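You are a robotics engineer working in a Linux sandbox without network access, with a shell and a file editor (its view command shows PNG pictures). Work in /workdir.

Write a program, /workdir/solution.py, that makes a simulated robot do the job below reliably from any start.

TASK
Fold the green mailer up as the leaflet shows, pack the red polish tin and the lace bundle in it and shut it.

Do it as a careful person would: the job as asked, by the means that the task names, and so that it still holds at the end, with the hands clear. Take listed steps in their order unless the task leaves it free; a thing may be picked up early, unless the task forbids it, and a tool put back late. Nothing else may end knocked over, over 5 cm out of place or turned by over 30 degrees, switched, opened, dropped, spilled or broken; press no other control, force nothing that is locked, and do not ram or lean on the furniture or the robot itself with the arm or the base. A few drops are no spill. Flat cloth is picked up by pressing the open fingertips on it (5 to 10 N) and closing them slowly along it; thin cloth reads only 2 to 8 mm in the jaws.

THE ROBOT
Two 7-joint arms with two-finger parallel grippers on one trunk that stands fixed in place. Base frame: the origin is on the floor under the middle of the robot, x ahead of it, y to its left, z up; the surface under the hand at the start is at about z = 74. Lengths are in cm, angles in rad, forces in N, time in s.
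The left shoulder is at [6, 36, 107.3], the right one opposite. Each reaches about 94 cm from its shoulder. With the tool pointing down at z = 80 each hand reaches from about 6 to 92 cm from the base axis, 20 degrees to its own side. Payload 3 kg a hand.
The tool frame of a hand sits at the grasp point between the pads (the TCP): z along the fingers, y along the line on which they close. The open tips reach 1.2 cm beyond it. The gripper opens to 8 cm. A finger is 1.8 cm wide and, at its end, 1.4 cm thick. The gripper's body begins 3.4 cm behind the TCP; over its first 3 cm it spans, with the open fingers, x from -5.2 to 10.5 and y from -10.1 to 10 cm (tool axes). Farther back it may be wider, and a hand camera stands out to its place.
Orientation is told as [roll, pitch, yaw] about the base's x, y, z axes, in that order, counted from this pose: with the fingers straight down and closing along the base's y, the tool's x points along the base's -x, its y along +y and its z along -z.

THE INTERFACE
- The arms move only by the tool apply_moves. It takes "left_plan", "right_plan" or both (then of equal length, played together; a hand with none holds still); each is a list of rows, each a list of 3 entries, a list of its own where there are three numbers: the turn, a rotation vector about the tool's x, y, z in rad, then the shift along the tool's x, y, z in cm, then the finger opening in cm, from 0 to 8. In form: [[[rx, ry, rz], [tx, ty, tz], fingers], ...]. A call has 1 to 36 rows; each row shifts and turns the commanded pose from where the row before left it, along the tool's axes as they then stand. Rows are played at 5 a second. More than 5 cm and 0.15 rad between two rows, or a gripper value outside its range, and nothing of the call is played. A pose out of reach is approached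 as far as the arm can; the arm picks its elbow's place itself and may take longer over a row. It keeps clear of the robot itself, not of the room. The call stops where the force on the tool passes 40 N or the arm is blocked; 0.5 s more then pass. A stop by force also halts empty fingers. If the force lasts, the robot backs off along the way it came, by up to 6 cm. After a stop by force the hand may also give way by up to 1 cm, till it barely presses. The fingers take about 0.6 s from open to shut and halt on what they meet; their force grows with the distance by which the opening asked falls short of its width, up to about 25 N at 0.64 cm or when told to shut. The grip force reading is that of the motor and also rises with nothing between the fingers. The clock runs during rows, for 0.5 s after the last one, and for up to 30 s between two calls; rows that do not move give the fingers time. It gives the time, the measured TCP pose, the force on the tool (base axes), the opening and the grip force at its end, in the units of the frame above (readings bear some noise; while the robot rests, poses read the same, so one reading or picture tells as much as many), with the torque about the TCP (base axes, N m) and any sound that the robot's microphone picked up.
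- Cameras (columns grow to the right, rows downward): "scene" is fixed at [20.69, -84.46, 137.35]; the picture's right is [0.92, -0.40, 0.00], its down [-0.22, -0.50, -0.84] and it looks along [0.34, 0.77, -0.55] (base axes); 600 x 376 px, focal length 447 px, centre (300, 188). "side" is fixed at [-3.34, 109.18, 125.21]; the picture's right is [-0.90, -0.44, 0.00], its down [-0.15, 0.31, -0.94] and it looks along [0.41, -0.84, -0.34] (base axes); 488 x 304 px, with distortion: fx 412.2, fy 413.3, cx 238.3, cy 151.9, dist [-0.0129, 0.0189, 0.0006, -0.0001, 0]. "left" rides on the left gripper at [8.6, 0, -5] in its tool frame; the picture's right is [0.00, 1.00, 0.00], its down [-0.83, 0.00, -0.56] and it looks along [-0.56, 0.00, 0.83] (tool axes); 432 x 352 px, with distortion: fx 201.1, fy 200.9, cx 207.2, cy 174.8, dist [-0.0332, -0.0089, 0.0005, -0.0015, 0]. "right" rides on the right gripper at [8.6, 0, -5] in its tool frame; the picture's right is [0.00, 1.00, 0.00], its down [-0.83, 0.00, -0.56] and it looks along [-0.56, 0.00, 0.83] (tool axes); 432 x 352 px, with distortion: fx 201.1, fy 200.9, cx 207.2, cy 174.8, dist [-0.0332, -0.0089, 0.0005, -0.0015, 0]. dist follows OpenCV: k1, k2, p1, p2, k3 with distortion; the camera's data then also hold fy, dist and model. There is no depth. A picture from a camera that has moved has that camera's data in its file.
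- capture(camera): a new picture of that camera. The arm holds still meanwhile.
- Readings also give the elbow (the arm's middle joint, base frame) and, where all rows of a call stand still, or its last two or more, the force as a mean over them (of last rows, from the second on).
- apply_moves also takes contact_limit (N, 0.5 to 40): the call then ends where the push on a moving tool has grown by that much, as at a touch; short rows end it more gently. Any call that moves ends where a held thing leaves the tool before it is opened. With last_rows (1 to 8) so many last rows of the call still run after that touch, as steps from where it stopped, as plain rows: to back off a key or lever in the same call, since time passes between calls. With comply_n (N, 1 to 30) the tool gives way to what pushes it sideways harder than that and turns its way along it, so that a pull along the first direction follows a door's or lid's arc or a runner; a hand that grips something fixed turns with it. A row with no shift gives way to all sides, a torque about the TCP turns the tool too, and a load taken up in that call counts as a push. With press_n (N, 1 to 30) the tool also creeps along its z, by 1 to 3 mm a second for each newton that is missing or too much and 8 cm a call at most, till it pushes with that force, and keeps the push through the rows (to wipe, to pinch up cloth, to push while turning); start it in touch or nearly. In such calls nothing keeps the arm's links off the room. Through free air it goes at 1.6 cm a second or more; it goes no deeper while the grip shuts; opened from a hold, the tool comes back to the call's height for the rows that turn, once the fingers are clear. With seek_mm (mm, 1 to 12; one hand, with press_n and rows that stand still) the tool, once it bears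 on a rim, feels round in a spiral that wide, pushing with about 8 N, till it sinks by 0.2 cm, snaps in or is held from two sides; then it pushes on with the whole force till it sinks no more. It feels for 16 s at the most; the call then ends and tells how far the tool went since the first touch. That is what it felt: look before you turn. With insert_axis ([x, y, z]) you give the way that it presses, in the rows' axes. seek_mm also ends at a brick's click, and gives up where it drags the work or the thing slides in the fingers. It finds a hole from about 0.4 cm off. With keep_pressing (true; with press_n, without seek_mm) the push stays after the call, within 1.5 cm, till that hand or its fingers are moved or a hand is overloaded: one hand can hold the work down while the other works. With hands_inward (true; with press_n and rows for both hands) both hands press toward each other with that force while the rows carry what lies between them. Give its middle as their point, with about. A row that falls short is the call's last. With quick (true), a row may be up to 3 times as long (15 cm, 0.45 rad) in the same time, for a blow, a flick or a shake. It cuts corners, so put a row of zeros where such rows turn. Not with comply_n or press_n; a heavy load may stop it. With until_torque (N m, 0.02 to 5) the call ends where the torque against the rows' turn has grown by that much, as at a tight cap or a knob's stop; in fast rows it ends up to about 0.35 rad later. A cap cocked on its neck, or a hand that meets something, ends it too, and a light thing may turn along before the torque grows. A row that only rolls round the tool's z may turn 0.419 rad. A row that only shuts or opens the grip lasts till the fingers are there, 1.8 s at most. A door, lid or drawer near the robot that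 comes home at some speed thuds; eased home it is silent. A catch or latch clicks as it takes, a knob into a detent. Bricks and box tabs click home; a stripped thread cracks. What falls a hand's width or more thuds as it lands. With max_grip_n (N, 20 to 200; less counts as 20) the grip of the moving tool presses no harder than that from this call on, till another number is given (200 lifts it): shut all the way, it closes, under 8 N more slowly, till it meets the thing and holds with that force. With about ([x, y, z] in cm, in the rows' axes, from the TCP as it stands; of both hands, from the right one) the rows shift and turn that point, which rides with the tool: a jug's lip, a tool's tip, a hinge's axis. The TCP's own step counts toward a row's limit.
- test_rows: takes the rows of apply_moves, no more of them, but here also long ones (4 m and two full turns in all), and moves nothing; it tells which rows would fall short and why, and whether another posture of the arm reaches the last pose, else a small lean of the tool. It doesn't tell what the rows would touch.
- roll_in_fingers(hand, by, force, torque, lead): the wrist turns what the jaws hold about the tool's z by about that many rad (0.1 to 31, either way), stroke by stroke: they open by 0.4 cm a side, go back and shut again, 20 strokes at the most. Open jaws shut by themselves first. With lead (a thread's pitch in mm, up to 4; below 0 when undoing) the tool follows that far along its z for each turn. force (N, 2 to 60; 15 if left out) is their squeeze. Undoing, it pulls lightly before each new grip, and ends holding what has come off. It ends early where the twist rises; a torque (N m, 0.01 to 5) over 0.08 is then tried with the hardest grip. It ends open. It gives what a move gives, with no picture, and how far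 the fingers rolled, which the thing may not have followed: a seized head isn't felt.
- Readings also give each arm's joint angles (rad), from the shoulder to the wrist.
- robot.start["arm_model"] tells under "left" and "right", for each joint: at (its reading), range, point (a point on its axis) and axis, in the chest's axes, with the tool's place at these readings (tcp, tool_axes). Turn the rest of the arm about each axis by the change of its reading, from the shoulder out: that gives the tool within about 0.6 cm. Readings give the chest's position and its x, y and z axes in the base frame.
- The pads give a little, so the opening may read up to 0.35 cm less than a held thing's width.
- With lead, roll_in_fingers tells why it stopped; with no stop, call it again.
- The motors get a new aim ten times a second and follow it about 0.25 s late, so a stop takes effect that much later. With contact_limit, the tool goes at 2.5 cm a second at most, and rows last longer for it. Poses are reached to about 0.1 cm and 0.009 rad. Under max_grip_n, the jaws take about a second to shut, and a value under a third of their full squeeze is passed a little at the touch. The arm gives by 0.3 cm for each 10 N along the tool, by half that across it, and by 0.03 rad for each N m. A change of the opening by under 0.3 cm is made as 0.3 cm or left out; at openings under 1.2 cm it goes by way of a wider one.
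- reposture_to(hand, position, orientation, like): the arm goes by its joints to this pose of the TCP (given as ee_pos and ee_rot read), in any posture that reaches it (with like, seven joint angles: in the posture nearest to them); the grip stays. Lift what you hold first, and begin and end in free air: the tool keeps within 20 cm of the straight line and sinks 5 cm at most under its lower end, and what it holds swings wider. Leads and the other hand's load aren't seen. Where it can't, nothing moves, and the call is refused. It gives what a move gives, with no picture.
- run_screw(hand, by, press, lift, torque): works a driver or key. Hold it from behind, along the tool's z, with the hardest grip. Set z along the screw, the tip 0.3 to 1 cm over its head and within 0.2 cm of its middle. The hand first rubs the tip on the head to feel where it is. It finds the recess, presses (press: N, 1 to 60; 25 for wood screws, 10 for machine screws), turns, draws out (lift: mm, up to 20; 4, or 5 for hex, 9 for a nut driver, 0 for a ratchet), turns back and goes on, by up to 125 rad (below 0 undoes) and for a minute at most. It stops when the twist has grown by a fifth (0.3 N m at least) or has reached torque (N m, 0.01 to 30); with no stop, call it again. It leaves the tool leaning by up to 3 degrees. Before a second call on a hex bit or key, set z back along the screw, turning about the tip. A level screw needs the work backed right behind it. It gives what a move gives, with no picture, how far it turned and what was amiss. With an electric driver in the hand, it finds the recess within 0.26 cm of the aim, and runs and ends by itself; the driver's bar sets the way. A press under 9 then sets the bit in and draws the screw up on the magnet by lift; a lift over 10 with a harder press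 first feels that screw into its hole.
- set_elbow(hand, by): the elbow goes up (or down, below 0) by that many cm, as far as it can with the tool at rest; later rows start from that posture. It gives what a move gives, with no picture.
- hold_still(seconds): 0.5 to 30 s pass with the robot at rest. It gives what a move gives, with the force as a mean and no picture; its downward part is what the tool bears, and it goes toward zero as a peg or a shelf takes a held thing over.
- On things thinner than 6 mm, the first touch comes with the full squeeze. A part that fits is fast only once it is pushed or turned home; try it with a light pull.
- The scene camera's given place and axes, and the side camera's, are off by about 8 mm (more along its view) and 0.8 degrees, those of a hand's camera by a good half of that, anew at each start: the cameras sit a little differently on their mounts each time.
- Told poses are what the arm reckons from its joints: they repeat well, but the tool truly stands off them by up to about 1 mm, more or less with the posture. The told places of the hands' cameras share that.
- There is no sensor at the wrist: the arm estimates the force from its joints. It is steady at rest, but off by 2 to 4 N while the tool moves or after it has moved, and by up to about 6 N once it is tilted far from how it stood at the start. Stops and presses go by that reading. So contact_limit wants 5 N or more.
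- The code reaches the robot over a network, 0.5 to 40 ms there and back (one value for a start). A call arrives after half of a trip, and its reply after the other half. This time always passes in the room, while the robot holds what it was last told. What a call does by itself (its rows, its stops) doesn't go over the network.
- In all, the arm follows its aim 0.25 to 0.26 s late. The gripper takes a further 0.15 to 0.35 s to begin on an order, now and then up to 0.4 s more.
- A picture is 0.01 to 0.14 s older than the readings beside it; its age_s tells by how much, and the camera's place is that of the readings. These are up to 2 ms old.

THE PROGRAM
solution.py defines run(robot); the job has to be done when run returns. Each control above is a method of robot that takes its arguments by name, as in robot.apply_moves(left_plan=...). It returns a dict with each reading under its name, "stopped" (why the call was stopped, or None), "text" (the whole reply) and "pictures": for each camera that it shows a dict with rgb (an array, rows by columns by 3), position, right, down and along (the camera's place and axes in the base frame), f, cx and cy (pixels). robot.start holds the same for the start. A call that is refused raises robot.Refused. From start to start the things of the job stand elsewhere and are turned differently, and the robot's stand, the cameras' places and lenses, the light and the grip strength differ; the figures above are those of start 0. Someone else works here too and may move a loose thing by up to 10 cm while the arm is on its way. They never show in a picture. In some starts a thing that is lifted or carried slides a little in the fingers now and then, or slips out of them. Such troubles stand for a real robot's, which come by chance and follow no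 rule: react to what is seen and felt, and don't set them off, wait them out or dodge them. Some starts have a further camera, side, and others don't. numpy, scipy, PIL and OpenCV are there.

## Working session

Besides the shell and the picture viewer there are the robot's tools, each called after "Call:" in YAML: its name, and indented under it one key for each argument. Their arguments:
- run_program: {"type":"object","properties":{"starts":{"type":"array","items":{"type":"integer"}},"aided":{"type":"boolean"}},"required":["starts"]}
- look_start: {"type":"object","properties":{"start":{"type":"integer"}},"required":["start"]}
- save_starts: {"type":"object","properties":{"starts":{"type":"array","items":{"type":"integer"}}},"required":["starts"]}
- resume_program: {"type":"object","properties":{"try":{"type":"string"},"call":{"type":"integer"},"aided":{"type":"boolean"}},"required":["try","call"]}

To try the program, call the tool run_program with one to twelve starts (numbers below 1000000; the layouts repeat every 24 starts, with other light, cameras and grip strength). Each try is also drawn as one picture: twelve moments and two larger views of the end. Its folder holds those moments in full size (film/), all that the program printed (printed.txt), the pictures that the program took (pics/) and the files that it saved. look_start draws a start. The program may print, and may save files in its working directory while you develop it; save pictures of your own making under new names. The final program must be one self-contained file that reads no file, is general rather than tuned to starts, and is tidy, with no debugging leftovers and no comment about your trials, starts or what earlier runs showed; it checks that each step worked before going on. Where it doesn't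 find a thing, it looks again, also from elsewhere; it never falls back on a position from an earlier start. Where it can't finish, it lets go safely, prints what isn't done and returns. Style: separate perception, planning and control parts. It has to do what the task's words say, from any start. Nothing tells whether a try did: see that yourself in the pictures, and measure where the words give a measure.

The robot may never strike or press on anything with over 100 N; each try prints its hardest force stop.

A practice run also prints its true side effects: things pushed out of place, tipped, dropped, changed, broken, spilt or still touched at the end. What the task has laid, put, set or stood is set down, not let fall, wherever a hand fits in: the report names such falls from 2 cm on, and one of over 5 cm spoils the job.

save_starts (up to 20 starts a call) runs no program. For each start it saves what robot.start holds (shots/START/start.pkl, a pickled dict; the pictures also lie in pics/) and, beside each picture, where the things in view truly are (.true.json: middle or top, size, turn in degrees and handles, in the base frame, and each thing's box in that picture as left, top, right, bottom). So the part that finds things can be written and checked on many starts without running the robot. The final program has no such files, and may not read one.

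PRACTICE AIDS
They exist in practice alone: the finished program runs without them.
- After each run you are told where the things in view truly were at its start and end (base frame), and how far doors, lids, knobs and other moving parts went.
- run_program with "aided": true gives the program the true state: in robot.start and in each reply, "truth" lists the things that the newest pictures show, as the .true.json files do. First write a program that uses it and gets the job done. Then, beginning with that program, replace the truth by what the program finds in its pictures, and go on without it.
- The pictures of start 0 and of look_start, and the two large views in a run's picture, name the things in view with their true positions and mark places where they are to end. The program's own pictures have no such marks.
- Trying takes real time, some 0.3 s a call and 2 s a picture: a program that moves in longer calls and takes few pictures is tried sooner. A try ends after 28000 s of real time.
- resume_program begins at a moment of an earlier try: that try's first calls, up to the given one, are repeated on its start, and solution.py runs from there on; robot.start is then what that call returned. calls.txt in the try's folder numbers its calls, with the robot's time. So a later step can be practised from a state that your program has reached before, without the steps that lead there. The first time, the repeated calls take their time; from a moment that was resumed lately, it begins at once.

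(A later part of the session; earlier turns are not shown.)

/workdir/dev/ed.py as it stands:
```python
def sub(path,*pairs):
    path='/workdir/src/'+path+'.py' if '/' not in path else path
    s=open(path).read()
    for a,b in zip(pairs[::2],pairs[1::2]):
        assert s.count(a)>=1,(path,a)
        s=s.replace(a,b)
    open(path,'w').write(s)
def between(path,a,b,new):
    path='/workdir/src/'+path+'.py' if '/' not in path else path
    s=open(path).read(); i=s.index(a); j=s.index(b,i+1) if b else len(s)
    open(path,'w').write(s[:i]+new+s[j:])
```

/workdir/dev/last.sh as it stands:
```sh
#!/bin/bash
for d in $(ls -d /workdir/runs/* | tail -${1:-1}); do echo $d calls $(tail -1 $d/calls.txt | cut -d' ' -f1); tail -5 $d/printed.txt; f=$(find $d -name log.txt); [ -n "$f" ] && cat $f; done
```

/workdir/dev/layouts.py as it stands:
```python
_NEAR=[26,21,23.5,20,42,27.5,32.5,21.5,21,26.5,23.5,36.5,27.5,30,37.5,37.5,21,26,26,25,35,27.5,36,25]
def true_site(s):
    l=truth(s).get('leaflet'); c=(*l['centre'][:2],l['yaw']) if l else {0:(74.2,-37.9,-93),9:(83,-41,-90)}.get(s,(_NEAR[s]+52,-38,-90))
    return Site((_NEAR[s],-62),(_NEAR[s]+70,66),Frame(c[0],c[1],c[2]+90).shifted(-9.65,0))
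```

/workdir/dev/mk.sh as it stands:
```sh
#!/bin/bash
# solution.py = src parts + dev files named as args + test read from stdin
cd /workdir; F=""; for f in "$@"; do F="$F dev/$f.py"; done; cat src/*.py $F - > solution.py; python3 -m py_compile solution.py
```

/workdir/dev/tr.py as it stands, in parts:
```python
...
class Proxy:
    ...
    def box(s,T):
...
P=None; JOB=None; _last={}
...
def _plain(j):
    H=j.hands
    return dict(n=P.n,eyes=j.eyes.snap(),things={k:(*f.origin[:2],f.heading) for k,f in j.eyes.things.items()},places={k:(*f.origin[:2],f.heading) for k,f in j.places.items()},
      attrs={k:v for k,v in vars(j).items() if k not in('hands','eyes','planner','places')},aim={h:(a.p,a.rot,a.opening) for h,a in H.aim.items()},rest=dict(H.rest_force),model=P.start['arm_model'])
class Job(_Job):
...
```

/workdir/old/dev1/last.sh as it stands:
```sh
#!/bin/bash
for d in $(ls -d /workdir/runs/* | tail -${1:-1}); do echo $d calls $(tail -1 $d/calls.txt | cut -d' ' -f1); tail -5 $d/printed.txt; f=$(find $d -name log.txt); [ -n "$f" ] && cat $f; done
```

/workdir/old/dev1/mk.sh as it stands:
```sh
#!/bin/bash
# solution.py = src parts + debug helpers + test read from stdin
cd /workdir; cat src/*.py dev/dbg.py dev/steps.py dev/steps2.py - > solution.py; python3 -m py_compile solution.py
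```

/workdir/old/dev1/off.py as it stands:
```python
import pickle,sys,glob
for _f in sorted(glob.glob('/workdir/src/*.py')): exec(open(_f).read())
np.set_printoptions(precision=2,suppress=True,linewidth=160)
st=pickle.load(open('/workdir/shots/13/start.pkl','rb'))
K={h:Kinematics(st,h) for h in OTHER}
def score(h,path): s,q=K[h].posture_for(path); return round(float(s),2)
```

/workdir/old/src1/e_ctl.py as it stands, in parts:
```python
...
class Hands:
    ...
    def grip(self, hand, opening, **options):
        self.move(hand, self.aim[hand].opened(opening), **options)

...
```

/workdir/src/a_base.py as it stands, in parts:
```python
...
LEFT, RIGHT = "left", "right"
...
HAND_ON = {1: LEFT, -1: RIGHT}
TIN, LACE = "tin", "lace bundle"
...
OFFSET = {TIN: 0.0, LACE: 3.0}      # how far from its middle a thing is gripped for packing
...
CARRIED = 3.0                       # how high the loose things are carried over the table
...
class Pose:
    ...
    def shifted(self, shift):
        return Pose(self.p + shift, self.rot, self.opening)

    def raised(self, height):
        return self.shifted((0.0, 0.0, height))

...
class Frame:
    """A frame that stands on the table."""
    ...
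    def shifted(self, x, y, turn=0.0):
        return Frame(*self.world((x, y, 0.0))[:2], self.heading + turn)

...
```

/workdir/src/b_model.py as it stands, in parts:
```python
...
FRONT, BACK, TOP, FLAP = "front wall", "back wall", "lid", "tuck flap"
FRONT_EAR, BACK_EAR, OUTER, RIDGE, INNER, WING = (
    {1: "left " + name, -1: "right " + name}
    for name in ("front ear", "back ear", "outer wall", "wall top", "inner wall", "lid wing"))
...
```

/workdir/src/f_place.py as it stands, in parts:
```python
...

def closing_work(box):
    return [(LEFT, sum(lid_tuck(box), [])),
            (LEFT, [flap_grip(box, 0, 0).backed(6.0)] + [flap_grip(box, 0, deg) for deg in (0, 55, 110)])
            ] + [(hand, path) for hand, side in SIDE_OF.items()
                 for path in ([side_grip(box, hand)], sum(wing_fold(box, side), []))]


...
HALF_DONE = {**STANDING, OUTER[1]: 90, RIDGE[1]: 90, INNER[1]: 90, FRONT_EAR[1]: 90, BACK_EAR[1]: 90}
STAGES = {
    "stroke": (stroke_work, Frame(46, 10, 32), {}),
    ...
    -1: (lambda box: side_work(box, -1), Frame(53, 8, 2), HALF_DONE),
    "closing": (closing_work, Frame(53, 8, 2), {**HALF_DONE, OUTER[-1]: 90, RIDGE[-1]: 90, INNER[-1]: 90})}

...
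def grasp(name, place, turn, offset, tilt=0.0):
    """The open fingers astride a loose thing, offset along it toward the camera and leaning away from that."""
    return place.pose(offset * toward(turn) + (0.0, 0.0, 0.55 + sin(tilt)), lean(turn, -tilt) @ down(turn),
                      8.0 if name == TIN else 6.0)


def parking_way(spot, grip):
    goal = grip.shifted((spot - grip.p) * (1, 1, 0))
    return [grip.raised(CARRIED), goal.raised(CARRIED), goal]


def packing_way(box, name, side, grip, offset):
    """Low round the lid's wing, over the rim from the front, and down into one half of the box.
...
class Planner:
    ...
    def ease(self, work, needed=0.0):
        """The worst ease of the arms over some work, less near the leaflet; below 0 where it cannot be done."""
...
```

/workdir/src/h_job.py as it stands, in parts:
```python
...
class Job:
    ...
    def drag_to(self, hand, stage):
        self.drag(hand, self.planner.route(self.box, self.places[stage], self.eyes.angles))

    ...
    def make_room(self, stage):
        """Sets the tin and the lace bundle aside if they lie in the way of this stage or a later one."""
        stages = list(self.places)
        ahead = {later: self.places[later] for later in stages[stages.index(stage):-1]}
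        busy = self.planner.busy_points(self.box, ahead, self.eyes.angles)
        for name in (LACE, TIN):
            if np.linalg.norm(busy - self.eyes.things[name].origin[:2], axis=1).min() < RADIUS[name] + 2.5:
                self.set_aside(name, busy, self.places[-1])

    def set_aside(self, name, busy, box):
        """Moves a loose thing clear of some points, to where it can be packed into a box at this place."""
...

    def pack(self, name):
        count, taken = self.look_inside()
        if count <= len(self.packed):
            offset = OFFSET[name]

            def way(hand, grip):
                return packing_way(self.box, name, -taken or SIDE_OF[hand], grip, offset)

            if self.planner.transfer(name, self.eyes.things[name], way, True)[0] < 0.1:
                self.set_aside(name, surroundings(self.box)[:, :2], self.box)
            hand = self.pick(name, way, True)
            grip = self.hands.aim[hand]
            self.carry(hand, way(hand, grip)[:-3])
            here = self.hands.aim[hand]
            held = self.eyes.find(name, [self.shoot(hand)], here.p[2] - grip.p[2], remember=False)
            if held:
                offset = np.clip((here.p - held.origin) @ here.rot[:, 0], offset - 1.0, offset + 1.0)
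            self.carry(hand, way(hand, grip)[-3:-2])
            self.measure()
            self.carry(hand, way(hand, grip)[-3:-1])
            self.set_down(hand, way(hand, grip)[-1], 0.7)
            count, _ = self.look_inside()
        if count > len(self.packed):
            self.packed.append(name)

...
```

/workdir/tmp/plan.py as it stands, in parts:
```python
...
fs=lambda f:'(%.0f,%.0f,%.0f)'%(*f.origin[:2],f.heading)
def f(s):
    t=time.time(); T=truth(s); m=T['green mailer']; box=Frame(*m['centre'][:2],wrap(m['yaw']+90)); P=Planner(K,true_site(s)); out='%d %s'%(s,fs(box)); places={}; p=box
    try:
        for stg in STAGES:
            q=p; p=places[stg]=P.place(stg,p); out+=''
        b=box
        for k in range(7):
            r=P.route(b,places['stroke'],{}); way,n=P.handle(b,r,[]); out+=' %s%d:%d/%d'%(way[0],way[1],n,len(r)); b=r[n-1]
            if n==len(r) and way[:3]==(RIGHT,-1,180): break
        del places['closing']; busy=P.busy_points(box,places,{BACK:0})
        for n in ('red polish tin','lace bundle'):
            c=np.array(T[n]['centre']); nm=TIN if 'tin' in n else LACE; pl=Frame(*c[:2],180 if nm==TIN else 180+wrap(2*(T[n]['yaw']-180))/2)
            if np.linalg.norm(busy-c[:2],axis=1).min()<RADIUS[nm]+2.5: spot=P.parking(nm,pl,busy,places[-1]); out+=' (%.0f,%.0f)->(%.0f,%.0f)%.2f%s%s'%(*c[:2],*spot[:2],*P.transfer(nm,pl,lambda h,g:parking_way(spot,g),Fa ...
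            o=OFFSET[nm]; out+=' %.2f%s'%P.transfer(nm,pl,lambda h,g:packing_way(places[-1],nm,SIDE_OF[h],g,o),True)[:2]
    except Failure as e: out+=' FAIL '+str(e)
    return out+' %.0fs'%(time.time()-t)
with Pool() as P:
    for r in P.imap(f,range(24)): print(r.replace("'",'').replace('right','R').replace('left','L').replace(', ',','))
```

```bash
cd /workdir && export OMP_NUM_THREADS=1; python - <<'E'
exec(open('dev/ed.py').read())
sub('f_place','''def closing_work(box):''','''def packing_work(box):
    grips = {(name, side): grasp(name, box.shifted(-9.0, 26.0 * side, 180), 0, OFFSET[name])
             for name, side in ((LACE, -1), (TIN, 1))}
    return [(HAND_ON[side], packing_way(box, name, side, grip, OFFSET[name])) for (name, side), grip in grips.items()]


def closing_work(box):''',
'''STAGES = {''','''OPEN_BOX = {**HALF_DONE, OUTER[-1]: 90, RIDGE[-1]: 90, INNER[-1]: 90, FRONT_EAR[-1]: 90, BACK_EAR[-1]: 90}
STAGES = {''',
'''    "closing": (closing_work, Frame(53, 8, 2), {**HALF_DONE, OUTER[-1]: 90, RIDGE[-1]: 90, INNER[-1]: 90})}''',
'''    "packing": (packing_work, Frame(53, 8, 2), OPEN_BOX),
    "closing": (closing_work, Frame(53, 8, 2), OPEN_BOX)}''')
sub('h_job','self.set_aside(name, busy, self.places[-1])','self.set_aside(name, busy, self.places["packing"])',
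'''    def pack(self, name):
''','''    def pack(self, name):
        if self.holding[LEFT] == FRONT:
            self.drag_to(LEFT, "packing")
''')
sub('/workdir/tmp/plan.py',"places[-1]","places['packing']","out+=''","out+=(' %s:%s'%(str(stg)[:2],fs(p)) if p is not q else '')+('[%.2f]'%e if (e:=P.ease(STAGES[stg][0](p)))<.25 else '')")
E
time python tmp/plan.py | sed 's/(0,0.0,0)//g'
```

```text
0 (45,11,18) fr:(46,13,37) 1:(53,8,2) -1:(50,8,7) cl:(53,26,2) R-1:10/10 (52,38)->(46,48)0.71L 0.45L (63,-5)->(70,45)0.41L(0,0.0,22) 0.43L 42s
1 (36,15,-11) st:(46,13,32) fr:(43,13,37) 1:(53,8,2) -1:(50,5,-3) cl:(53,26,2) R-1:10/10 (46,45)->(49,51)0.59L 0.59L (31,-28)->(37,-36)0.27R 0.38R 30s
2 (38,-9,20) st:(46,10,32) fr:(43,10,32) 1:(53,8,2) -1:(53,8,7) cl:(53,23,-8) R-1:10/10 (40,20)->(40,48)0.46L 0.46L (43,-40)->(37,-45)0.42R 0.32R 21s
3 (49,1,-15) st:(46,10,27) fr:(46,13,37) 1:(53,8,2) -1:(50,8,7) cl:(47,-4,-13) R-1:10/10 (37,31)->(37,48)0.42L 0.45L 0.41R 23s
4 (59,7,21) st:(52,10,32) fr:(52,10,27) ba:(52,10,42) 1:(53,8,2) -1:(56,8,2) R-1:10/10 (70,38)->(70,42)0.75L 0.55L (57,-30)->(58,-36)0.52R 0.45R 8s
5 (41,-3,-26) st:(46,10,32) fr:(43,10,32) 1:(53,8,2) -1:(53,8,7) cl:(50,14,-13) R-1:10/10 (61,14)->(67,39)0.68L 0.45L (44,-32)->(43,-36)0.47R 0.49R 14s
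6 (60,6,-17) st:(46,10,32) 1:(53,8,2) -1:(53,8,7) cl:(50,11,-8) R-1:10/10 (39,32)->(43,48)0.48L 0.37L (63,-25)->(58,-36)0.59R 0.48R 9s
7 (51,-6,-16) st:(46,10,32) 1:(53,8,2) -1:(53,8,7) cl:(50,11,-3) R-1:10/10 (33,31)->(34,48)0.30L 0.40L 0.26R 7s
8 (36,13,1) st:(43,10,27) fr:(40,13,42) 1:(53,8,-3) -1:(50,8,-8) cl:(50,26,7)[0.18] R-1:10/10 (55,34)->(64,45)0.47L 0.49L (46,-27)->(46,-36)0.62R 0.37R 30s
9 (57,-2,-71) st:(46,10,32) 1:(53,8,2) -1:(53,8,7) cl:(50,11,-8) R-1:14/20 R-1:10/10 R-1:10/10 (36,28)->(37,48)0.41L 0.48L 0.41R 12s
10 (41,-2,7) st:(43,10,32) fr:(46,13,32) 1:(53,8,2) -1:(50,8,-8) cl:(53,23,2) R-1:10/10 (48,31)->(61,42)0.59L 0.45L (47,-34)->(40,-42)0.48R 0.45R 23s
11 (63,10,-95) st:(49,10,32) fr:(46,10,32) 1:(53,8,2) -1:(53,8,7) cl:(50,8,-3) R-1:14/20 L1:20/20 R-1:10/10 (47,39)->(46,48)0.61L 0.54L 0.58R 11s
12 (41,-6,-33) st:(46,10,32) fr:(43,10,32) 1:(53,8,2) -1:(53,8,7) cl:(50,14,-13) R-1:10/10 (50,28)->(61,42)0.68L 0.38L 0.44R 13s
13 (51,9,7) st:(46,10,32) fr:(43,7,27) 1:(53,8,2) -1:(53,8,7) cl:(50,11,-8) R-1:10/10 (58,38)->(61,42)0.54L 0.38L (46,-25)->(46,-36)0.66R(180,0.0,0) 0.42R 10s
14 (52,14,-18) st:(49,10,32) ba:(49,10,37) 1:(53,8,2) -1:(53,8,7) cl:(53,8,-3) R-1:10/10 R-1:10/10 (44,38)->(46,48)0.44L 0.54L (59,-28)->(64,-33)0.57R 0.58R 8s
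15 (61,-3,42) st:(49,10,32) ba:(49,10,37) 1:(53,8,2) -1:(53,8,7) cl:(53,8,-3) L1:10/10 R-1:10/10 (55,27)->(61,42)0.49L 0.38L (56,-27)->(55,-36)0.47R 0.68R 7s
16 (45,4,-15) st:(46,13,52) fr:(40,19,32) 1:(53,8,2) -1:(65,17,22)[0.19] pa:(53,8,2) cl:(53,26,2) L1:10/10 R-1:10/10 (39,31)->(40,48)0.47L 0.46L (30,-28)->(37,-36)0.48R(0,0.0,22) 0.28R 41s
17 (58,5,66) st:(46,10,32) fr:(46,10,37) 1:(53,8,2) -1:(53,8,7) cl:(50,14,-13) L1:10/10 R-1:10/10 (36,23)->(37,48)0.46L 0.48L (62,-20)->(55,-36)0.41R 0.68R 14s
18 (44,-13,-8) st:(46,10,32) fr:(43,10,32) 1:(53,8,2) -1:(53,5,2) cl:(47,-4,-13) R-1:20/20 (66,6)->(67,39)0.66L 0.49L (37,-41)->(52,-45)0.42R 0.60R 26s
19 (45,-11,121) st:(46,10,32) 1:(53,8,2) -1:(53,8,7) cl:(53,11,2) L-1:1/10 R1:7/10 R-1:10/10 (44,28)->(43,48)0.51L 0.37L 0.63R 12s
20 (52,-9,119) st:(46,10,32) 1:(53,8,2) -1:(53,8,7) cl:(50,8,-3) R1:7/10 R-1:10/10 (66,26)->(67,39)0.70L 0.45L (56,-31)->(55,-36)0.47R 0.68R 9s
21 (55,10,153) st:(43,7,27) fr:(43,16,42) 1:(53,8,-3) -1:(50,8,-8) cl:(50,26,7)[0.18] R1:7/10 L1:1/10 L1:1/10 L1:10/10 R-1:10/10 (62,41)->(61,48)0.62L 0.47L 0.47R 39s
22 (54,1,7) st:(46,10,32) 1:(53,8,2) -1:(53,8,7) cl:(50,8,-3) R-1:10/10 (65,25)->(64,39)0.66L 0.41L 0.25R 7s
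23 (45,2,115) st:(46,10,32) fr:(43,10,32) 1:(53,8,2) -1:(50,8,7) cl:(47,-4,-13) R1:7/10 R-1:10/10 (39,41)->(40,48)0.48L 0.41L (41,-28)->(40,-36)0.54R(180,0.0,0) 0.47R 29s
real	3m43.068s
user	7m20.964s
sys	0m0.125s
```

```bash
cd /workdir && export OMP_NUM_THREADS=1; python - <<'E'
exec(open('dev/ed.py').read())
sub('f_place','''    goal = grip.shifted((spot - grip.p) * (1, 1, 0))
    return [grip.raised(CARRIED), goal.raised(CARRIED), goal]''','''    """Toward the robot first, which is away from the leaflet."""
    x, y, _ = spot - grip.p
    return [grip.shifted(shift) for shift in ((0, 0, CARRIED), (min(x + 5.0, 0.0), 0, CARRIED), (x, y, CARRIED), (x, y, 0))]''')
sub('/workdir/tmp/plan.py',"P.imap(f,range(24))","P.imap(f,[int(a) for a in sys.argv[1:]] or range(24))")
E
time python tmp/plan.py 0 17 | sed 's/(0,0.0,0)//g'
dev/mk.sh tr <<< "TRIES=3"
```

```text
0 (45,11,18) fr:(46,13,37) 1:(53,8,2) -1:(50,8,7) cl:(53,26,2) R-1:10/10 (52,38)->(46,48)0.71L 0.45L (63,-5)->(49,-36)0.41R(0,0.0,22) 0.46R 36s
17 (58,5,66) st:(46,10,32) fr:(46,10,37) 1:(53,8,2) -1:(53,8,7) cl:(50,14,-13) L1:10/10 R-1:10/10 (36,23)->(37,48)0.46L 0.48L (62,-20)->(55,-36)0.41R 0.68R 15s
real	0m36.861s
user	0m51.948s
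sys	0m0.079s
```

Call:
run_program:
  starts: [13,4,22]
  aided: true

```text
start 13: the program ran to its end; ended at 202 s after 146 calls; force stops 0; side effects: wm box right inner is still touched; picture: runs/082_start13/film.png
truly, at the start (base frame, cm): green mailer middle [51.3, 9.3, 74.1], turned -83.0 degrees; red polish tin middle [58.0, 37.8, 75.0], turned -47.0 degrees; green mailer inside top [51.7, 9.4, 74.3], turned -83.0 degrees; lace bundle middle [46.5, -24.9, 74.8], turned -71.0 degrees; green mailer right back ear middle [61.3, -1.5, 74.1], turned to 0.0 degrees (shut 90.0, open 0.0); green mailer right inner wall middle [53.7, -10.4, 74.1], turned to 0.0 degrees (shut 90.0, open 0.0); green mailer right wall top middle [53.3, -7.0, 74.1], turned to 0.0 degrees (shut 90.0, open 0.0); green mailer right lid wing middle [70.0, 0.5, 74.1], turned to 0.0 degrees (shut 90.0, open 0.0); green mailer right outer wall middle [52.8, -3.6, 74.1], turned to -0.0 degrees (shut 90.0, open 0.0); green mailer left inner wall middle [48.8, 29.1, 74.1], turned to 0.0 degrees (shut 90.0, open 0.0); green mailer left wall top middle [49.2, 25.7, 74.1], turned to 0.0 degrees (shut 90.0, open 0.0); green mailer left back ear middle [58.4, 22.3, 74.1], turned to 0.0 degrees (shut 90.0, open 0.0); green mailer left outer wall middle [49.7, 22.2, 74.1], turned to -0.0 degrees (shut 90.0, open 0.0); leaflet middle [84.8, -32.5, 87.3], turned -77.0 degrees; green mailer left lid wing middle [67.3, 22.4, 74.1], turned to 0.0 degrees (shut 90.0, open 0.0); green mailer right front ear middle [44.1, -3.6, 74.1], turned to -0.0 degrees (shut 90.0, open 0.0)
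truly, at the end (base frame, cm): green mailer middle [46.4, 9.9, 74.2], turned -58.0 degrees; red polish tin middle [61.1, 41.9, 75.0], turned -46.0 degrees; green mailer inside top [46.8, 10.2, 74.3], turned -58.0 degrees; lace bundle middle [46.1, -35.8, 74.8], turned -71.0 degrees; green mailer right inner wall middle [56.3, -5.8, 77.4], turned to 41.4 degrees (shut 90.0, open 0.0); green mailer right wall top middle [55.2, -4.0, 74.8], turned to 8.1 degrees (shut 90.0, open 0.0); green mailer right outer wall middle [53.3, -1.1, 74.4], turned to 4.8 degrees (shut 90.0, open 0.0); green mailer right back ear middle [59.7, 4.1, 75.8], turned to 0.1 degrees (shut 90.0, open 0.0); green mailer right front ear middle [45.5, -4.8, 74.3], turned to 1.3 degrees (shut 90.0, open 0.0); green mailer right lid wing middle [65.4, 8.9, 80.7], turned to 0.0 degrees (shut 90.0, open 0.0); green mailer back wall middle [53.4, 14.4, 75.9], turned to 33.2 degrees (shut 90.0, open 0.0); green mailer front wall middle [39.0, 5.3, 74.3], turned to 1.3 degrees (shut 90.0, open 0.0); green mailer left lid wing middle [53.7, 27.5, 80.7], turned to 0.0 degrees (shut 90.0, open 0.0); green mailer lid middle [59.5, 18.2, 80.6], turned to 0.7 degrees (shut 90.0, open 0.0); green mailer tuck flap middle [65.3, 21.8, 85.3], turned to 1.4 degrees (shut 90.0, open 0.0); green mailer left back ear middle [47.0, 24.4, 75.8], turned to 0.0 degrees (shut 90.0, open 0.0)
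truly, parts that move: green mailer right back ear turns from 90 (shut) to 0 (open) degrees: 0 at the start, 0 to 0.1 on the way, 0.1 at the end; green mailer right inner wall turns from 90 (shut) to 0 (open) degrees: 0 at the start, 0 to 50.4 on the way, 41.4 at the end; green mailer right wall top turns from 90 (shut) to 0 (open) degrees: 0 at the start, 0 to 14.9 on the way, 8.1 at the end; green mailer right lid wing turns from 90 (shut) to 0 (open) degrees: 0 at the start, 0 to 0 on the way, 0 at the end; green mailer right outer wall turns from 90 (shut) to 0 (open) degrees: -0 at the start, -0 to 18.2 on the way, 4.8 at the end; green mailer left inner wall turns from 90 (shut) to 0 (open) degrees: 0 at the start, 0 to 0 on the way, -0 at the end; green mailer left wall top turns from 90 (shut) to 0 (open) degrees: 0 at the start, 0 to 0 on the way, 0 at the end; green mailer left back ear turns from 90 (shut) to 0 (open) degrees: 0 at the start, 0 to 0 on the way, 0 at the end

start 4: the program ran to its end; ended at 221 s after 148 calls; force stops 0; side effects: wm box right inner is still touched; picture: runs/082_start4/film.png
truly, at the start (base frame, cm): green mailer middle [58.8, 7.1, 74.1], turned -69.0 degrees; red polish tin middle [69.5, 38.4, 75.0], turned 158.0 degrees; green mailer inside top [59.1, 7.3, 74.3], turned -69.0 degrees; lace bundle middle [57.2, -29.5, 74.8], turned -106.0 degrees; green mailer right inner wall middle [65.7, -11.5, 74.1], turned to 0.0 degrees (shut 90.0, open 0.0); green mailer right wall top middle [64.5, -8.3, 74.1], turned to 0.0 degrees (shut 90.0, open 0.0); green mailer right front ear middle [54.9, -7.1, 74.1], turned to -0.0 degrees (shut 90.0, open 0.0); green mailer right outer wall middle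 [63.3, -5.0, 74.1], turned to -0.0 degrees (shut 90.0, open 0.0); green mailer right back ear middle [71.1, -1.1, 74.1], turned to 0.0 degrees (shut 90.0, open 0.0); leaflet middle [93.4, -29.8, 87.3], turned -100.0 degrees; green mailer front wall middle [50.5, 4.1, 74.1], turned to 0.0 degrees (shut 90.0, open 0.0); green mailer right lid wing middle [79.0, 2.9, 74.1], turned to 0.0 degrees (shut 90.0, open 0.0); green mailer back wall middle [67.0, 10.2, 74.1], turned to -0.0 degrees (shut 90.0, open 0.0)
truly, at the end (base frame, cm): green mailer middle [52.1, 9.9, 74.1], turned -58.0 degrees; red polish tin middle [69.9, 42.1, 75.0], turned 158.0 degrees; green mailer inside top [52.4, 10.1, 74.3], turned -58.0 degrees; lace bundle middle [58.0, -35.8, 74.8], turned -106.0 degrees; green mailer right inner wall middle [62.0, -5.8, 77.4], turned to 40.7 degrees (shut 90.0, open 0.0); green mailer right wall top middle [60.9, -4.0, 74.8], turned to 8.7 degrees (shut 90.0, open 0.0); green mailer right outer wall middle [59.0, -1.1, 74.4], turned to 5.0 degrees (shut 90.0, open 0.0); green mailer right back ear middle [65.4, 4.1, 75.8], turned to 0.1 degrees (shut 90.0, open 0.0); green mailer right front ear middle [51.2, -4.9, 74.3], turned to 1.3 degrees (shut 90.0, open 0.0); green mailer right lid wing middle [71.1, 8.9, 80.7], turned to 0.0 degrees (shut 90.0, open 0.0); green mailer back wall middle [59.1, 14.4, 75.9], turned to 33.3 degrees (shut 90.0, open 0.0); green mailer front wall middle [44.7, 5.2, 74.2], turned to 1.3 degrees (shut 90.0, open 0.0); green mailer left lid wing middle [59.3, 27.5, 80.7], turned to 0.0 degrees (shut 90.0, open 0.0); green mailer lid middle [65.2, 18.2, 80.7], turned to 0.7 degrees (shut 90.0, open 0.0); green mailer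 tuck flap middle [70.9, 21.8, 85.4], turned to 1.4 degrees (shut 90.0, open 0.0); green mailer left back ear middle [52.6, 24.4, 75.8], turned to 0.0 degrees (shut 90.0, open 0.0)
truly, parts that move: green mailer right inner wall turns from 90 (shut) to 0 (open) degrees: 0 at the start, 0 to 52.2 on the way, 40.7 at the end; green mailer right wall top turns from 90 (shut) to 0 (open) degrees: 0 at the start, 0 to 15.8 on the way, 8.7 at the end; green mailer right front ear turns from 90 (shut) to 0 (open) degrees: -0 at the start, -0 to 1.4 on the way, 1.3 at the end; green mailer right outer wall turns from 90 (shut) to 0 (open) degrees: -0 at the start, -0 to 18.2 on the way, 5 at the end; green mailer right back ear turns from 90 (shut) to 0 (open) degrees: 0 at the start, 0 to 0.1 on the way, 0.1 at the end; green mailer front wall turns from 90 (shut) to 0 (open) degrees: 0 at the start, 0 to 3.4 on the way, 1.3 at the end; green mailer right lid wing turns from 90 (shut) to 0 (open) degrees: 0 at the start, 0 to 0 on the way, 0 at the end; green mailer back wall turns from 90 (shut) to 0 (open) degrees: -0 at the start, -0.4 to 81.1 on the way, 33.3 at the end

start 22: the program ran to its end; ended at 192 s after 127 calls; force stops 0; side effects: wm box right inner is still touched; picture: runs/082_start22/film.png
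truly, at the start (base frame, cm): green mailer middle [54.4, 1.3, 74.1], turned -83.0 degrees; red polish tin middle [65.2, 25.1, 75.0], turned 38.0 degrees; green mailer inside top [54.8, 1.3, 74.3], turned -83.0 degrees; lace bundle middle [53.3, -37.0, 74.8], turned -75.0 degrees; green mailer left inner wall middle [51.9, 21.1, 74.1], turned to 0.0 degrees (shut 90.0, open 0.0); green mailer left wall top middle [52.3, 17.7, 74.1], turned to 0.0 degrees (shut 90.0, open 0.0); green mailer left outer wall middle [52.8, 14.2, 74.1], turned to -0.0 degrees (shut 90.0, open 0.0); green mailer left front ear middle [44.3, 12.1, 74.1], turned to -0.0 degrees (shut 90.0, open 0.0); green mailer left back ear middle [61.5, 14.3, 74.1], turned to 0.0 degrees (shut 90.0, open 0.0); green mailer right inner wall middle [56.8, -18.5, 74.1], turned to 0.0 degrees (shut 90.0, open 0.0); green mailer right wall top middle [56.4, -15.1, 74.1], turned to 0.0 degrees (shut 90.0, open 0.0); green mailer right front ear middle [47.2, -11.7, 74.1], turned to -0.0 degrees (shut 90.0, open 0.0); green mailer right outer wall middle [56.0, -11.6, 74.1], turned to -0.0 degrees (shut 90.0, open 0.0); green mailer front wall middle [45.7, 0.2, 74.1], turned to 0.0 degrees (shut 90.0, open 0.0); green mailer left lid wing middle [70.4, 14.4, 74.1], turned to 0.0 degrees (shut 90.0, open 0.0); green mailer back wall middle [63.1, 2.4, 74.1], turned to -0.0 degrees (shut 90.0, open 0.0)
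truly, at the end (base frame, cm): green mailer middle [49.3, 9.9, 74.2], turned -58.0 degrees; red polish tin middle [72.7, 39.1, 75.0], turned 38.0 degrees; green mailer inside top [49.7, 10.1, 74.3], turned -58.0 degrees; lace bundle middle [53.3, -37.0, 74.8], turned -75.0 degrees; green mailer right inner wall middle [59.1, -5.9, 77.4], turned to 30.9 degrees (shut 90.0, open 0.0); green mailer right wall top middle [58.0, -4.1, 74.8], turned to 19.5 degrees (shut 90.0, open 0.0); green mailer right outer wall middle [56.2, -1.1, 74.4], turned to 4.1 degrees (shut 90.0, open 0.0); green mailer right back ear middle [62.6, 4.0, 75.8], turned to 0.0 degrees (shut 90.0, open 0.0); green mailer right front ear middle [48.3, -4.9, 74.2], turned to 0.4 degrees (shut 90.0, open 0.0); green mailer right lid wing middle [68.3, 8.7, 80.7], turned to 0.0 degrees (shut 90.0, open 0.0); green mailer back wall middle [56.4, 14.3, 75.9], turned to 33.5 degrees (shut 90.0, open 0.0); green mailer front wall middle [41.9, 5.3, 74.2], turned to 1.3 degrees (shut 90.0, open 0.0); green mailer left lid wing middle [56.7, 27.4, 80.7], turned to 0.0 degrees (shut 90.0, open 0.0); green mailer lid middle [62.5, 18.0, 80.7], turned to 0.7 degrees (shut 90.0, open 0.0); green mailer tuck flap middle [68.3, 21.6, 85.4], turned to 1.4 degrees (shut 90.0, open 0.0); green mailer left back ear middle [49.9, 24.4, 75.8], turned to 0.0 degrees (shut 90.0, open 0.0)
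truly, parts that move: green mailer left inner wall turns from 90 (shut) to 0 (open) degrees: 0 at the start, 0 to 0 on the way, -0 at the end; green mailer left wall top turns from 90 (shut) to 0 (open) degrees: 0 at the start, 0 to 0 on the way, 0 at the end; green mailer left outer wall turns from 90 (shut) to 0 (open) degrees: -0 at the start, -0 to -0 on the way, -0 at the end; green mailer left front ear turns from 90 (shut) to 0 (open) degrees: -0 at the start, -0 to -0 on the way, 0 at the end; green mailer left back ear turns from 90 (shut) to 0 (open) degrees: 0 at the start, 0 to 0 on the way, 0 at the end; green mailer right inner wall turns from 90 (shut) to 0 (open) degrees: 0 at the start, 0 to 42.6 on the way, 30.9 at the end; green mailer right wall top turns from 90 (shut) to 0 (open) degrees: 0 at the start, 0 to 30 on the way, 19.5 at the end; green mailer right front ear turns from 90 (shut) to 0 (open) degrees: -0 at the start, -0 to 0.4 on the way, 0.4 at the end
```

```bash
cd /workdir; dev/last.sh 3 | cut -c1-220
```

```text
/workdir/runs/082_start13 calls 146
== 0 find the things t0 peak0
  cal True 12 [-0.18  0.08] -0.1
  51 tin (58.0,37.8,-47) z1.0 err [-0.3   0.13] 0
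  51 lace (46.5,-24.9,-71) z0.8 err [-0.14 -0.38] 1
  site [ 32. -59.] [100.5  76. ] (75.2,-34.6,13) (46.0,10.0,32) (46.0,7.0,22) (46.0,10.0,32) (53.0,8.0,2) (53.0,8.0,7) (53.0,8.0,7) (50.0,11.0,-8)
== 51 break the back crease t56 peak4
  56 see -0.20,0.14,-0.1 w0.01  |  | (51.3,9.3,7) 
  107 see -0.28,-0.11,0.1 w0.00  |  | (51.3,9.3,7)  L[ 1  1 -1]/5.65 R[ 0 -1  0]/7.96
  113 see -0.32,-0.20,0.2 w0.00  |  | (51.3,9.3,7)  L[-2  4 14]/5.62 R[ 0 -1  0]/7.96
  131 see -0.06,0.14,0.0 w0.01  | riw=37 rwt=13 row=4 | (46.6,10.0,32)  R[ 1 -1  1]/0.29
  146 see -0.00,0.28,0.1 w0.01  | riw=41 rwt=8 bw=33 | (46.4,9.9,32)  R[1 1 0]/0.29
 j.run()))(JOB)
         ~~~~~~~~~~~~~~~~~~~~~~~~~~~~~~~~~~~~~~~~~~~~~~~~~~~~^^^^^
  File "solution.py", line 1961, in <lambda>
    try: (globals().get('experiment') or (lambda j: j.run()))(JOB)
                                                    ~~~~~^^
  File "solution.py", line 1332, in run
    if not self.achieve(goal, action, done):
           ~~~~~~~~~~~~^^^^^^^^^^^^^^^^^^^^
  File "solution.py", line 1946, in achieve
    ok=super().achieve(goal,act,done,*more)
  File "solution.py", line 1342, in achieve
    action()
    ~~~~~~^^
  File "solution.py", line 1945, in act
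    pickle.dump(dict(_plain(s),goal=goal),open('state_%d.pkl'%P.n,'wb')); print('==',P.n,goal,'t%.0f'%P.t,'peak%.0f'%P.peak); P.peak=0; action()
    ~~~~~~~~~~~^^^^^^^^^^^^^^^^^^^^^^^^^^^^^^^^^^^^^^^^^^^^^^^^^^^^^^^^^
_pickle.PicklingError: Can't pickle <class '<run_path>.Pose'>: import of module '<run_path>' failed

end 146 t202 peak20
/workdir/runs/082_start22 calls 127
== 0 find the things t0 peak0
  cal True 12 [-0.07 -0.12] 0.1
  51 lace (53.3,-37.0,-75) z0.8 err [ 0.25 -0.89] 1
  site [ 37.  -72.5] [101.5  64.5] (76.0,-41.7,12) (49.0,10.0,32) (49.0,10.0,37) (49.0,10.0,37) (53.0,8.0,2) (53.0,8.0,7) (53.0,8.0,7) (53.0,8.0,-13)
== 51 break the back crease t58 peak5
  56 see -0.12,-0.03,-0.1 w0.01  |  | (54.4,1.3,7) 
  68 tin (65.2,25.1,38) z1.0 err [0.34 0.02] -0
  88 see -0.16,-0.25,0.3 w0.00  |  | (54.4,1.3,7)  L[ 2 -2  0]/5.54 R[-1  0  2]/7.99
  94 see -0.16,-0.24,0.3 w0.00  |  | (54.4,1.3,7)  L[-3  3 14]/5.54 R[0 0 2]/7.99
  112 see -0.11,0.08,-0.1 w0.00  | riw=21 rwt=29 row=4 | (49.4,9.9,32)  R[-1  2 -2]/0.29
  127 see 0.04,0.13,0.0 w0.00  | riw=31 rwt=20 bw=34 | (49.3,9.9,32)  R[ 1 -1 -1]/0.29
 j.run()))(JOB)
         ~~~~~~~~~~~~~~~~~~~~~~~~~~~~~~~~~~~~~~~~~~~~~~~~~~~~^^^^^
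  File "solution.py", line 1961, in <lambda>
    try: (globals().get('experiment') or (lambda j: j.run()))(JOB)
                                                    ~~~~~^^
  File "solution.py", line 1332, in run
    if not self.achieve(goal, action, done):
           ~~~~~~~~~~~~^^^^^^^^^^^^^^^^^^^^
  File "solution.py", line 1946, in achieve
    ok=super().achieve(goal,act,done,*more)
  File "solution.py", line 1342, in achieve
    action()
    ~~~~~~^^
  File "solution.py", line 1945, in act
    pickle.dump(dict(_plain(s),goal=goal),open('state_%d.pkl'%P.n,'wb')); print('==',P.n,goal,'t%.0f'%P.t,'peak%.0f'%P.peak); P.peak=0; action()
    ~~~~~~~~~~~^^^^^^^^^^^^^^^^^^^^^^^^^^^^^^^^^^^^^^^^^^^^^^^^^^^^^^^^^
_pickle.PicklingError: Can't pickle <class '<run_path>.Pose'>: import of module '<run_path>' failed

end 127 t192 peak22
/workdir/runs/082_start4 calls 148
== 0 find the things t0 peak0
  cal True 12 [-0.06  0.04] 0.0
  54 tin (69.5,38.4,158) z1.0 err [-0.38  0.07] 0
  54 lace (57.2,-29.5,-106) z0.8 err [-0.04 -0.32] -2
  site [ 42.  -59.5] [102.  78.] (84.0,-28.0,-10) (52.0,10.0,32) (52.0,10.0,27) (52.0,10.0,42) (53.0,8.0,2) (56.0,8.0,2) (56.0,8.0,2) (56.0,8.0,2)
== 54 break the back crease t72 peak3
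  61 see -0.07,0.13,0.1 w0.01  |  | (58.8,7.1,21) 
  108 see -0.23,-0.07,0.2 w0.00  |  | (58.8,7.1,21)  L[-1  2  0]/5.57 R[ 0  0 -1]/7.94
  113 see -0.24,-0.07,0.2 w0.00  |  | (58.8,7.1,21)  L[-1  3 12]/5.57 R[ 0  0 -2]/7.94
  132 see -0.07,0.07,0.0 w0.01  | riw=35 rwt=14 row=5 | (52.2,10.0,32)  R[ 0 -1  0]/0.29
  148 see -0.03,0.24,-0.0 w0.00  | riw=41 rwt=9 bw=33 | (52.1,9.9,32)  R[ 0 -1  0]/0.29
 j.run()))(JOB)
         ~~~~~~~~~~~~~~~~~~~~~~~~~~~~~~~~~~~~~~~~~~~~~~~~~~~~^^^^^
  File "solution.py", line 1961, in <lambda>
    try: (globals().get('experiment') or (lambda j: j.run()))(JOB)
                                                    ~~~~~^^
  File "solution.py", line 1332, in run
    if not self.achieve(goal, action, done):
           ~~~~~~~~~~~~^^^^^^^^^^^^^^^^^^^^
  File "solution.py", line 1946, in achieve
    ok=super().achieve(goal,act,done,*more)
  File "solution.py", line 1342, in achieve
    action()
    ~~~~~~^^
  File "solution.py", line 1945, in act
    pickle.dump(dict(_plain(s),goal=goal),open('state_%d.pkl'%P.n,'wb')); print('==',P.n,goal,'t%.0f'%P.t,'peak%.0f'%P.peak); P.peak=0; action()
    ~~~~~~~~~~~^^^^^^^^^^^^^^^^^^^^^^^^^^^^^^^^^^^^^^^^^^^^^^^^^^^^^^^^^
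_pickle.PicklingError: Can't pickle <class '<run_path>.Pose'>: import of module '<run_path>' failed

end 148 t221 peak22
```

```bash
cd /workdir && sed -i "s/not in('hands','eyes','planner','places')/not in('hands','eyes','planner','places','trail')/" dev/tr.py && dev/mk.sh tr <<< "TRIES=3"
```

```text
(no output)
```

Call:
run_program:
  starts: [13,4,0]
  aided: true

```text
start 13: the program ran to its end; ended at 760 s after 484 calls; force stops 1, the hardest at 50 N; side effects: none; picture: runs/083_start13/film.png
truly, at the start (base frame, cm): green mailer middle [51.3, 9.3, 74.1], turned -83.0 degrees; red polish tin middle [58.0, 37.8, 75.0], turned -47.0 degrees; green mailer inside top [51.7, 9.4, 74.3], turned -83.0 degrees; lace bundle middle [46.5, -24.9, 74.8], turned -71.0 degrees; green mailer right back ear middle [61.3, -1.5, 74.1], turned to 0.0 degrees (shut 90.0, open 0.0); green mailer right inner wall middle [53.7, -10.4, 74.1], turned to 0.0 degrees (shut 90.0, open 0.0); green mailer right wall top middle [53.3, -7.0, 74.1], turned to 0.0 degrees (shut 90.0, open 0.0); green mailer right lid wing middle [70.0, 0.5, 74.1], turned to 0.0 degrees (shut 90.0, open 0.0); green mailer right outer wall middle [52.8, -3.6, 74.1], turned to -0.0 degrees (shut 90.0, open 0.0); green mailer left inner wall middle [48.8, 29.1, 74.1], turned to 0.0 degrees (shut 90.0, open 0.0); green mailer left wall top middle [49.2, 25.7, 74.1], turned to 0.0 degrees (shut 90.0, open 0.0); green mailer left back ear middle [58.4, 22.3, 74.1], turned to 0.0 degrees (shut 90.0, open 0.0); green mailer left outer wall middle [49.7, 22.2, 74.1], turned to -0.0 degrees (shut 90.0, open 0.0); leaflet middle [84.8, -32.5, 87.3], turned -77.0 degrees; green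 mailer left lid wing middle [67.3, 22.4, 74.1], turned to 0.0 degrees (shut 90.0, open 0.0); green mailer right front ear middle [44.1, -3.6, 74.1], turned to -0.0 degrees (shut 90.0, open 0.0)
truly, at the end (base frame, cm): green mailer middle [53.0, 7.7, 74.1], turned -88.0 degrees; red polish tin middle [61.1, 42.0, 75.0], turned -46.0 degrees; green mailer inside top [53.4, 7.7, 74.3], turned -88.0 degrees; lace bundle middle [45.9, -35.8, 74.8], turned -71.0 degrees; green mailer left lid wing middle [58.4, 18.9, 86.0], turned to 0.0 degrees (shut 90.0, open 0.0); green mailer right lid wing middle [59.3, -3.1, 86.0], turned to 0.8 degrees (shut 90.0, open 0.0); green mailer tuck flap middle [58.9, 7.9, 94.2], turned to 0.9 degrees (shut 90.0, open 0.0); green mailer left wall top middle [52.6, 17.2, 80.5], turned to 88.4 degrees (shut 90.0, open 0.0); green mailer right wall top middle [53.6, -6.0, 79.4], turned to 44.9 degrees (shut 90.0, open 0.0); green mailer right inner wall middle [53.5, -2.9, 80.4], turned to 72.6 degrees (shut 90.0, open 0.0); green mailer left front ear middle [49.4, 17.0, 77.2], turned to 89.5 degrees (shut 90.0, open 0.0); green mailer left outer wall middle [52.6, 17.5, 77.3], turned to 89.6 degrees (shut 90.0, open 0.0); green mailer left inner wall middle [52.6, 16.8, 77.4], turned to 91.0 degrees (shut 90.0, open 0.0); green mailer left back ear middle [55.8, 17.3, 77.2], turned to 89.5 degrees (shut 90.0, open 0.0); green mailer lid middle [58.8, 7.9, 85.9], turned to 0.2 degrees (shut 90.0, open 0.0); green mailer right front ear middle [50.2, -2.1, 77.2], turned to 86.1 degrees (shut 90.0, open 0.0)
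truly, parts that move: green mailer right back ear turns from 90 (shut) to 0 (open) degrees: 0 at the start, -35.3 to 161.2 on the way, 86 at the end; green mailer right inner wall turns from 90 (shut) to 0 (open) degrees: 0 at the start, 0 to 135.3 on the way, 72.6 at the end; green mailer right wall top turns from 90 (shut) to 0 (open) degrees: 0 at the start, -4 to 90.6 on the way, 44.9 at the end; green mailer right lid wing turns from 90 (shut) to 0 (open) degrees: 0 at the start, 0 to 0.9 on the way, 0.8 at the end; green mailer right outer wall turns from 90 (shut) to 0 (open) degrees: -0 at the start, -0 to 90.5 on the way, 51.7 at the end; green mailer left inner wall turns from 90 (shut) to 0 (open) degrees: 0 at the start, -0.1 to 124 on the way, 91 at the end; green mailer left wall top turns from 90 (shut) to 0 (open) degrees: 0 at the start, -0.1 to 89.7 on the way, 88.4 at the end; green mailer left back ear turns from 90 (shut) to 0 (open) degrees: 0 at the start, -35.3 to 143.6 on the way, 89.5 at the end

start 4: the program ran to its end; ended at 362 s after 229 calls; force stops 1, the hardest at 40 N; side effects: none; picture: runs/083_start4/film.png
truly, at the start (base frame, cm): green mailer middle [58.8, 7.1, 74.1], turned -69.0 degrees; red polish tin middle [69.5, 38.4, 75.0], turned 158.0 degrees; green mailer inside top [59.1, 7.3, 74.3], turned -69.0 degrees; lace bundle middle [57.2, -29.5, 74.8], turned -106.0 degrees; green mailer right inner wall middle [65.7, -11.5, 74.1], turned to 0.0 degrees (shut 90.0, open 0.0); green mailer right wall top middle [64.5, -8.3, 74.1], turned to 0.0 degrees (shut 90.0, open 0.0); green mailer right front ear middle [54.9, -7.1, 74.1], turned to -0.0 degrees (shut 90.0, open 0.0); green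 mailer right outer wall middle [63.3, -5.0, 74.1], turned to -0.0 degrees (shut 90.0, open 0.0); green mailer right back ear middle [71.1, -1.1, 74.1], turned to 0.0 degrees (shut 90.0, open 0.0); leaflet middle [93.4, -29.8, 87.3], turned -100.0 degrees; green mailer front wall middle [50.5, 4.1, 74.1], turned to 0.0 degrees (shut 90.0, open 0.0); green mailer right lid wing middle [79.0, 2.9, 74.1], turned to 0.0 degrees (shut 90.0, open 0.0); green mailer back wall middle [67.0, 10.2, 74.1], turned to -0.0 degrees (shut 90.0, open 0.0)
truly, at the end (base frame, cm): green mailer middle [51.9, 10.8, 74.2], turned -59.0 degrees; red polish tin middle [69.8, 42.1, 75.0], turned 158.0 degrees; green mailer inside top [52.2, 11.0, 74.3], turned -59.0 degrees; lace bundle middle [58.2, -35.8, 74.8], turned -105.0 degrees; green mailer left inner wall middle [41.5, 27.8, 74.3], turned to 0.0 degrees (shut 90.0, open 0.0); green mailer left back ear middle [53.1, 25.6, 74.2], turned to 0.9 degrees (shut 90.0, open 0.0); green mailer left wall top middle [43.3, 24.9, 74.2], turned to 0.1 degrees (shut 90.0, open 0.0); green mailer left lid wing middle [61.1, 29.3, 74.2], turned to 0.7 degrees (shut 90.0, open 0.0); green mailer left outer wall middle [45.1, 21.9, 74.2], turned to 0.5 degrees (shut 90.0, open 0.0); green mailer left front ear middle [38.3, 16.6, 74.2], turned to 0.5 degrees (shut 90.0, open 0.0); green mailer back wall middle [59.4, 15.4, 74.1], turned to -0.0 degrees (shut 90.0, open 0.0); green mailer lid middle [66.8, 19.9, 74.2], turned to 0.0 degrees (shut 90.0, open 0.0)
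truly, parts that move: green mailer right inner wall turns from 90 (shut) to 0 (open) degrees: 0 at the start, 0 to 25.5 on the way, 7.5 at the end; green mailer right wall top turns from 90 (shut) to 0 (open) degrees: 0 at the start, 0 to 26.6 on the way, 6.6 at the end; green mailer right front ear turns from 90 (shut) to 0 (open) degrees: -0 at the start, -0 to -0 on the way, 0 at the end; green mailer right outer wall turns from 90 (shut) to 0 (open) degrees: -0 at the start, -0 to 12.9 on the way, 0 at the end; green mailer right back ear turns from 90 (shut) to 0 (open) degrees: 0 at the start, 0 to 0.2 on the way, 0.1 at the end; green mailer front wall turns from 90 (shut) to 0 (open) degrees: 0 at the start, 0 to 0.3 on the way, 0.3 at the end; green mailer right lid wing turns from 90 (shut) to 0 (open) degrees: 0 at the start, 0 to 0.1 on the way, 0.1 at the end; green mailer back wall turns from 90 (shut) to 0 (open) degrees: -0 at the start, -0 to -0 on the way, -0 at the end

start 0: the program ran to its end; ended at 1034 s after 607 calls; force stops 1, the hardest at 40 N; side effects: none; picture: runs/083_start0/film.png
truly, at the start (base frame, cm): green mailer middle [45.2, 10.8, 74.1], turned -72.0 degrees; red polish tin middle [51.6, 37.5, 75.0], turned 73.0 degrees; green mailer inside top [45.5, 11.0, 74.3], turned -72.0 degrees; lace bundle middle [63.2, -5.1, 74.8], turned -134.0 degrees; green mailer right lid wing middle [65.2, 5.9, 74.1], turned to 0.0 degrees (shut 90.0, open 0.0); green mailer right back ear middle [57.2, 2.2, 74.1], turned to 0.0 degrees (shut 90.0, open 0.0); green mailer right inner wall middle [51.4, -8.1, 74.1], turned to 0.0 degrees (shut 90.0, open 0.0); green mailer right wall top middle [50.3, -4.8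, 74.1], turned to 0.0 degrees (shut 90.0, open 0.0); green mailer right outer wall middle [49.3, -1.5, 74.1], turned to -0.0 degrees (shut 90.0, open 0.0); green mailer lid middle [61.7, 16.3, 74.1], turned to -0.0 degrees (shut 90.0, open 0.0); green mailer back wall middle [53.5, 13.6, 74.1], turned to -0.0 degrees (shut 90.0, open 0.0); green mailer left inner wall middle [38.9, 29.7, 74.1], turned to 0.0 degrees (shut 90.0, open 0.0); green mailer tuck flap middle [69.6, 18.9, 74.1], turned to -0.0 degrees (shut 90.0, open 0.0); green mailer left wall top middle [40.0, 26.5, 74.1], turned to 0.0 degrees (shut 90.0, open 0.0); green mailer right front ear middle [40.7, -3.3, 74.1], turned to -0.0 degrees (shut 90.0, open 0.0); green mailer left back ear middle [49.6, 24.9, 74.1], turned to 0.0 degrees (shut 90.0, open 0.0)
truly, at the end (base frame, cm): green mailer middle [52.4, 26.0, 74.1], turned -87.0 degrees; red polish tin middle [50.8, 29.4, 75.3], turned 76.0 degrees; green mailer inside top [52.8, 26.1, 74.3], turned -87.0 degrees; lace bundle middle [52.8, 23.2, 75.1], turned -150.0 degrees; green mailer left wall top middle [51.9, 35.6, 80.5], turned to 86.6 degrees (shut 90.0, open 0.0); green mailer left lid wing middle [52.1, 34.7, 77.9], turned to 91.5 degrees (shut 90.0, open 0.0); green mailer left front ear middle [48.7, 35.4, 77.2], turned to 89.5 degrees (shut 90.0, open 0.0); green mailer left outer wall middle [51.9, 35.9, 77.3], turned to 89.6 degrees (shut 90.0, open 0.0); green mailer left inner wall middle [51.9, 35.2, 77.4], turned to 92.7 degrees (shut 90.0, open 0.0); green mailer lid middle [52.4, 26.0, 80.2], turned to 91.2 degrees (shut 90.0, open 0.0); green mailer left back ear middle [55.0, 35.7, 77.1], turned to 89.5 degrees (shut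 90.0, open 0.0); green mailer front wall middle [46.7, 25.8, 77.3], turned to 89.2 degrees (shut 90.0, open 0.0); green mailer tuck flap middle [47.0, 25.8, 77.2], turned to 88.4 degrees (shut 90.0, open 0.0); green mailer back wall middle [57.9, 26.3, 77.3], turned to 91.2 degrees (shut 90.0, open 0.0); green mailer right wall top middle [52.8, 16.5, 80.5], turned to 84.9 degrees (shut 90.0, open 0.0); green mailer right lid wing middle [52.9, 17.4, 77.9], turned to 91.5 degrees (shut 90.0, open 0.0)
truly, parts that move: green mailer right lid wing turns from 90 (shut) to 0 (open) degrees: 0 at the start, 0 to 172 on the way, 91.5 at the end; green mailer right back ear turns from 90 (shut) to 0 (open) degrees: 0 at the start, -30.5 to 159.2 on the way, 89.5 at the end; green mailer right inner wall turns from 90 (shut) to 0 (open) degrees: 0 at the start, 0 to 132.5 on the way, 94.4 at the end; green mailer right wall top turns from 90 (shut) to 0 (open) degrees: 0 at the start, -2.3 to 89 on the way, 84.9 at the end; green mailer right outer wall turns from 90 (shut) to 0 (open) degrees: -0 at the start, -0 to 90.5 on the way, 89.6 at the end; green mailer lid turns from 90 (shut) to 0 (open) degrees: -0 at the start, -0.7 to 91.3 on the way, 91.2 at the end; green mailer back wall turns from 90 (shut) to 0 (open) degrees: -0 at the start, -0.4 to 150 on the way, 91.2 at the end; green mailer left inner wall turns from 90 (shut) to 0 (open) degrees: 0 at the start, -0.1 to 123.8 on the way, 92.7 at the end
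```

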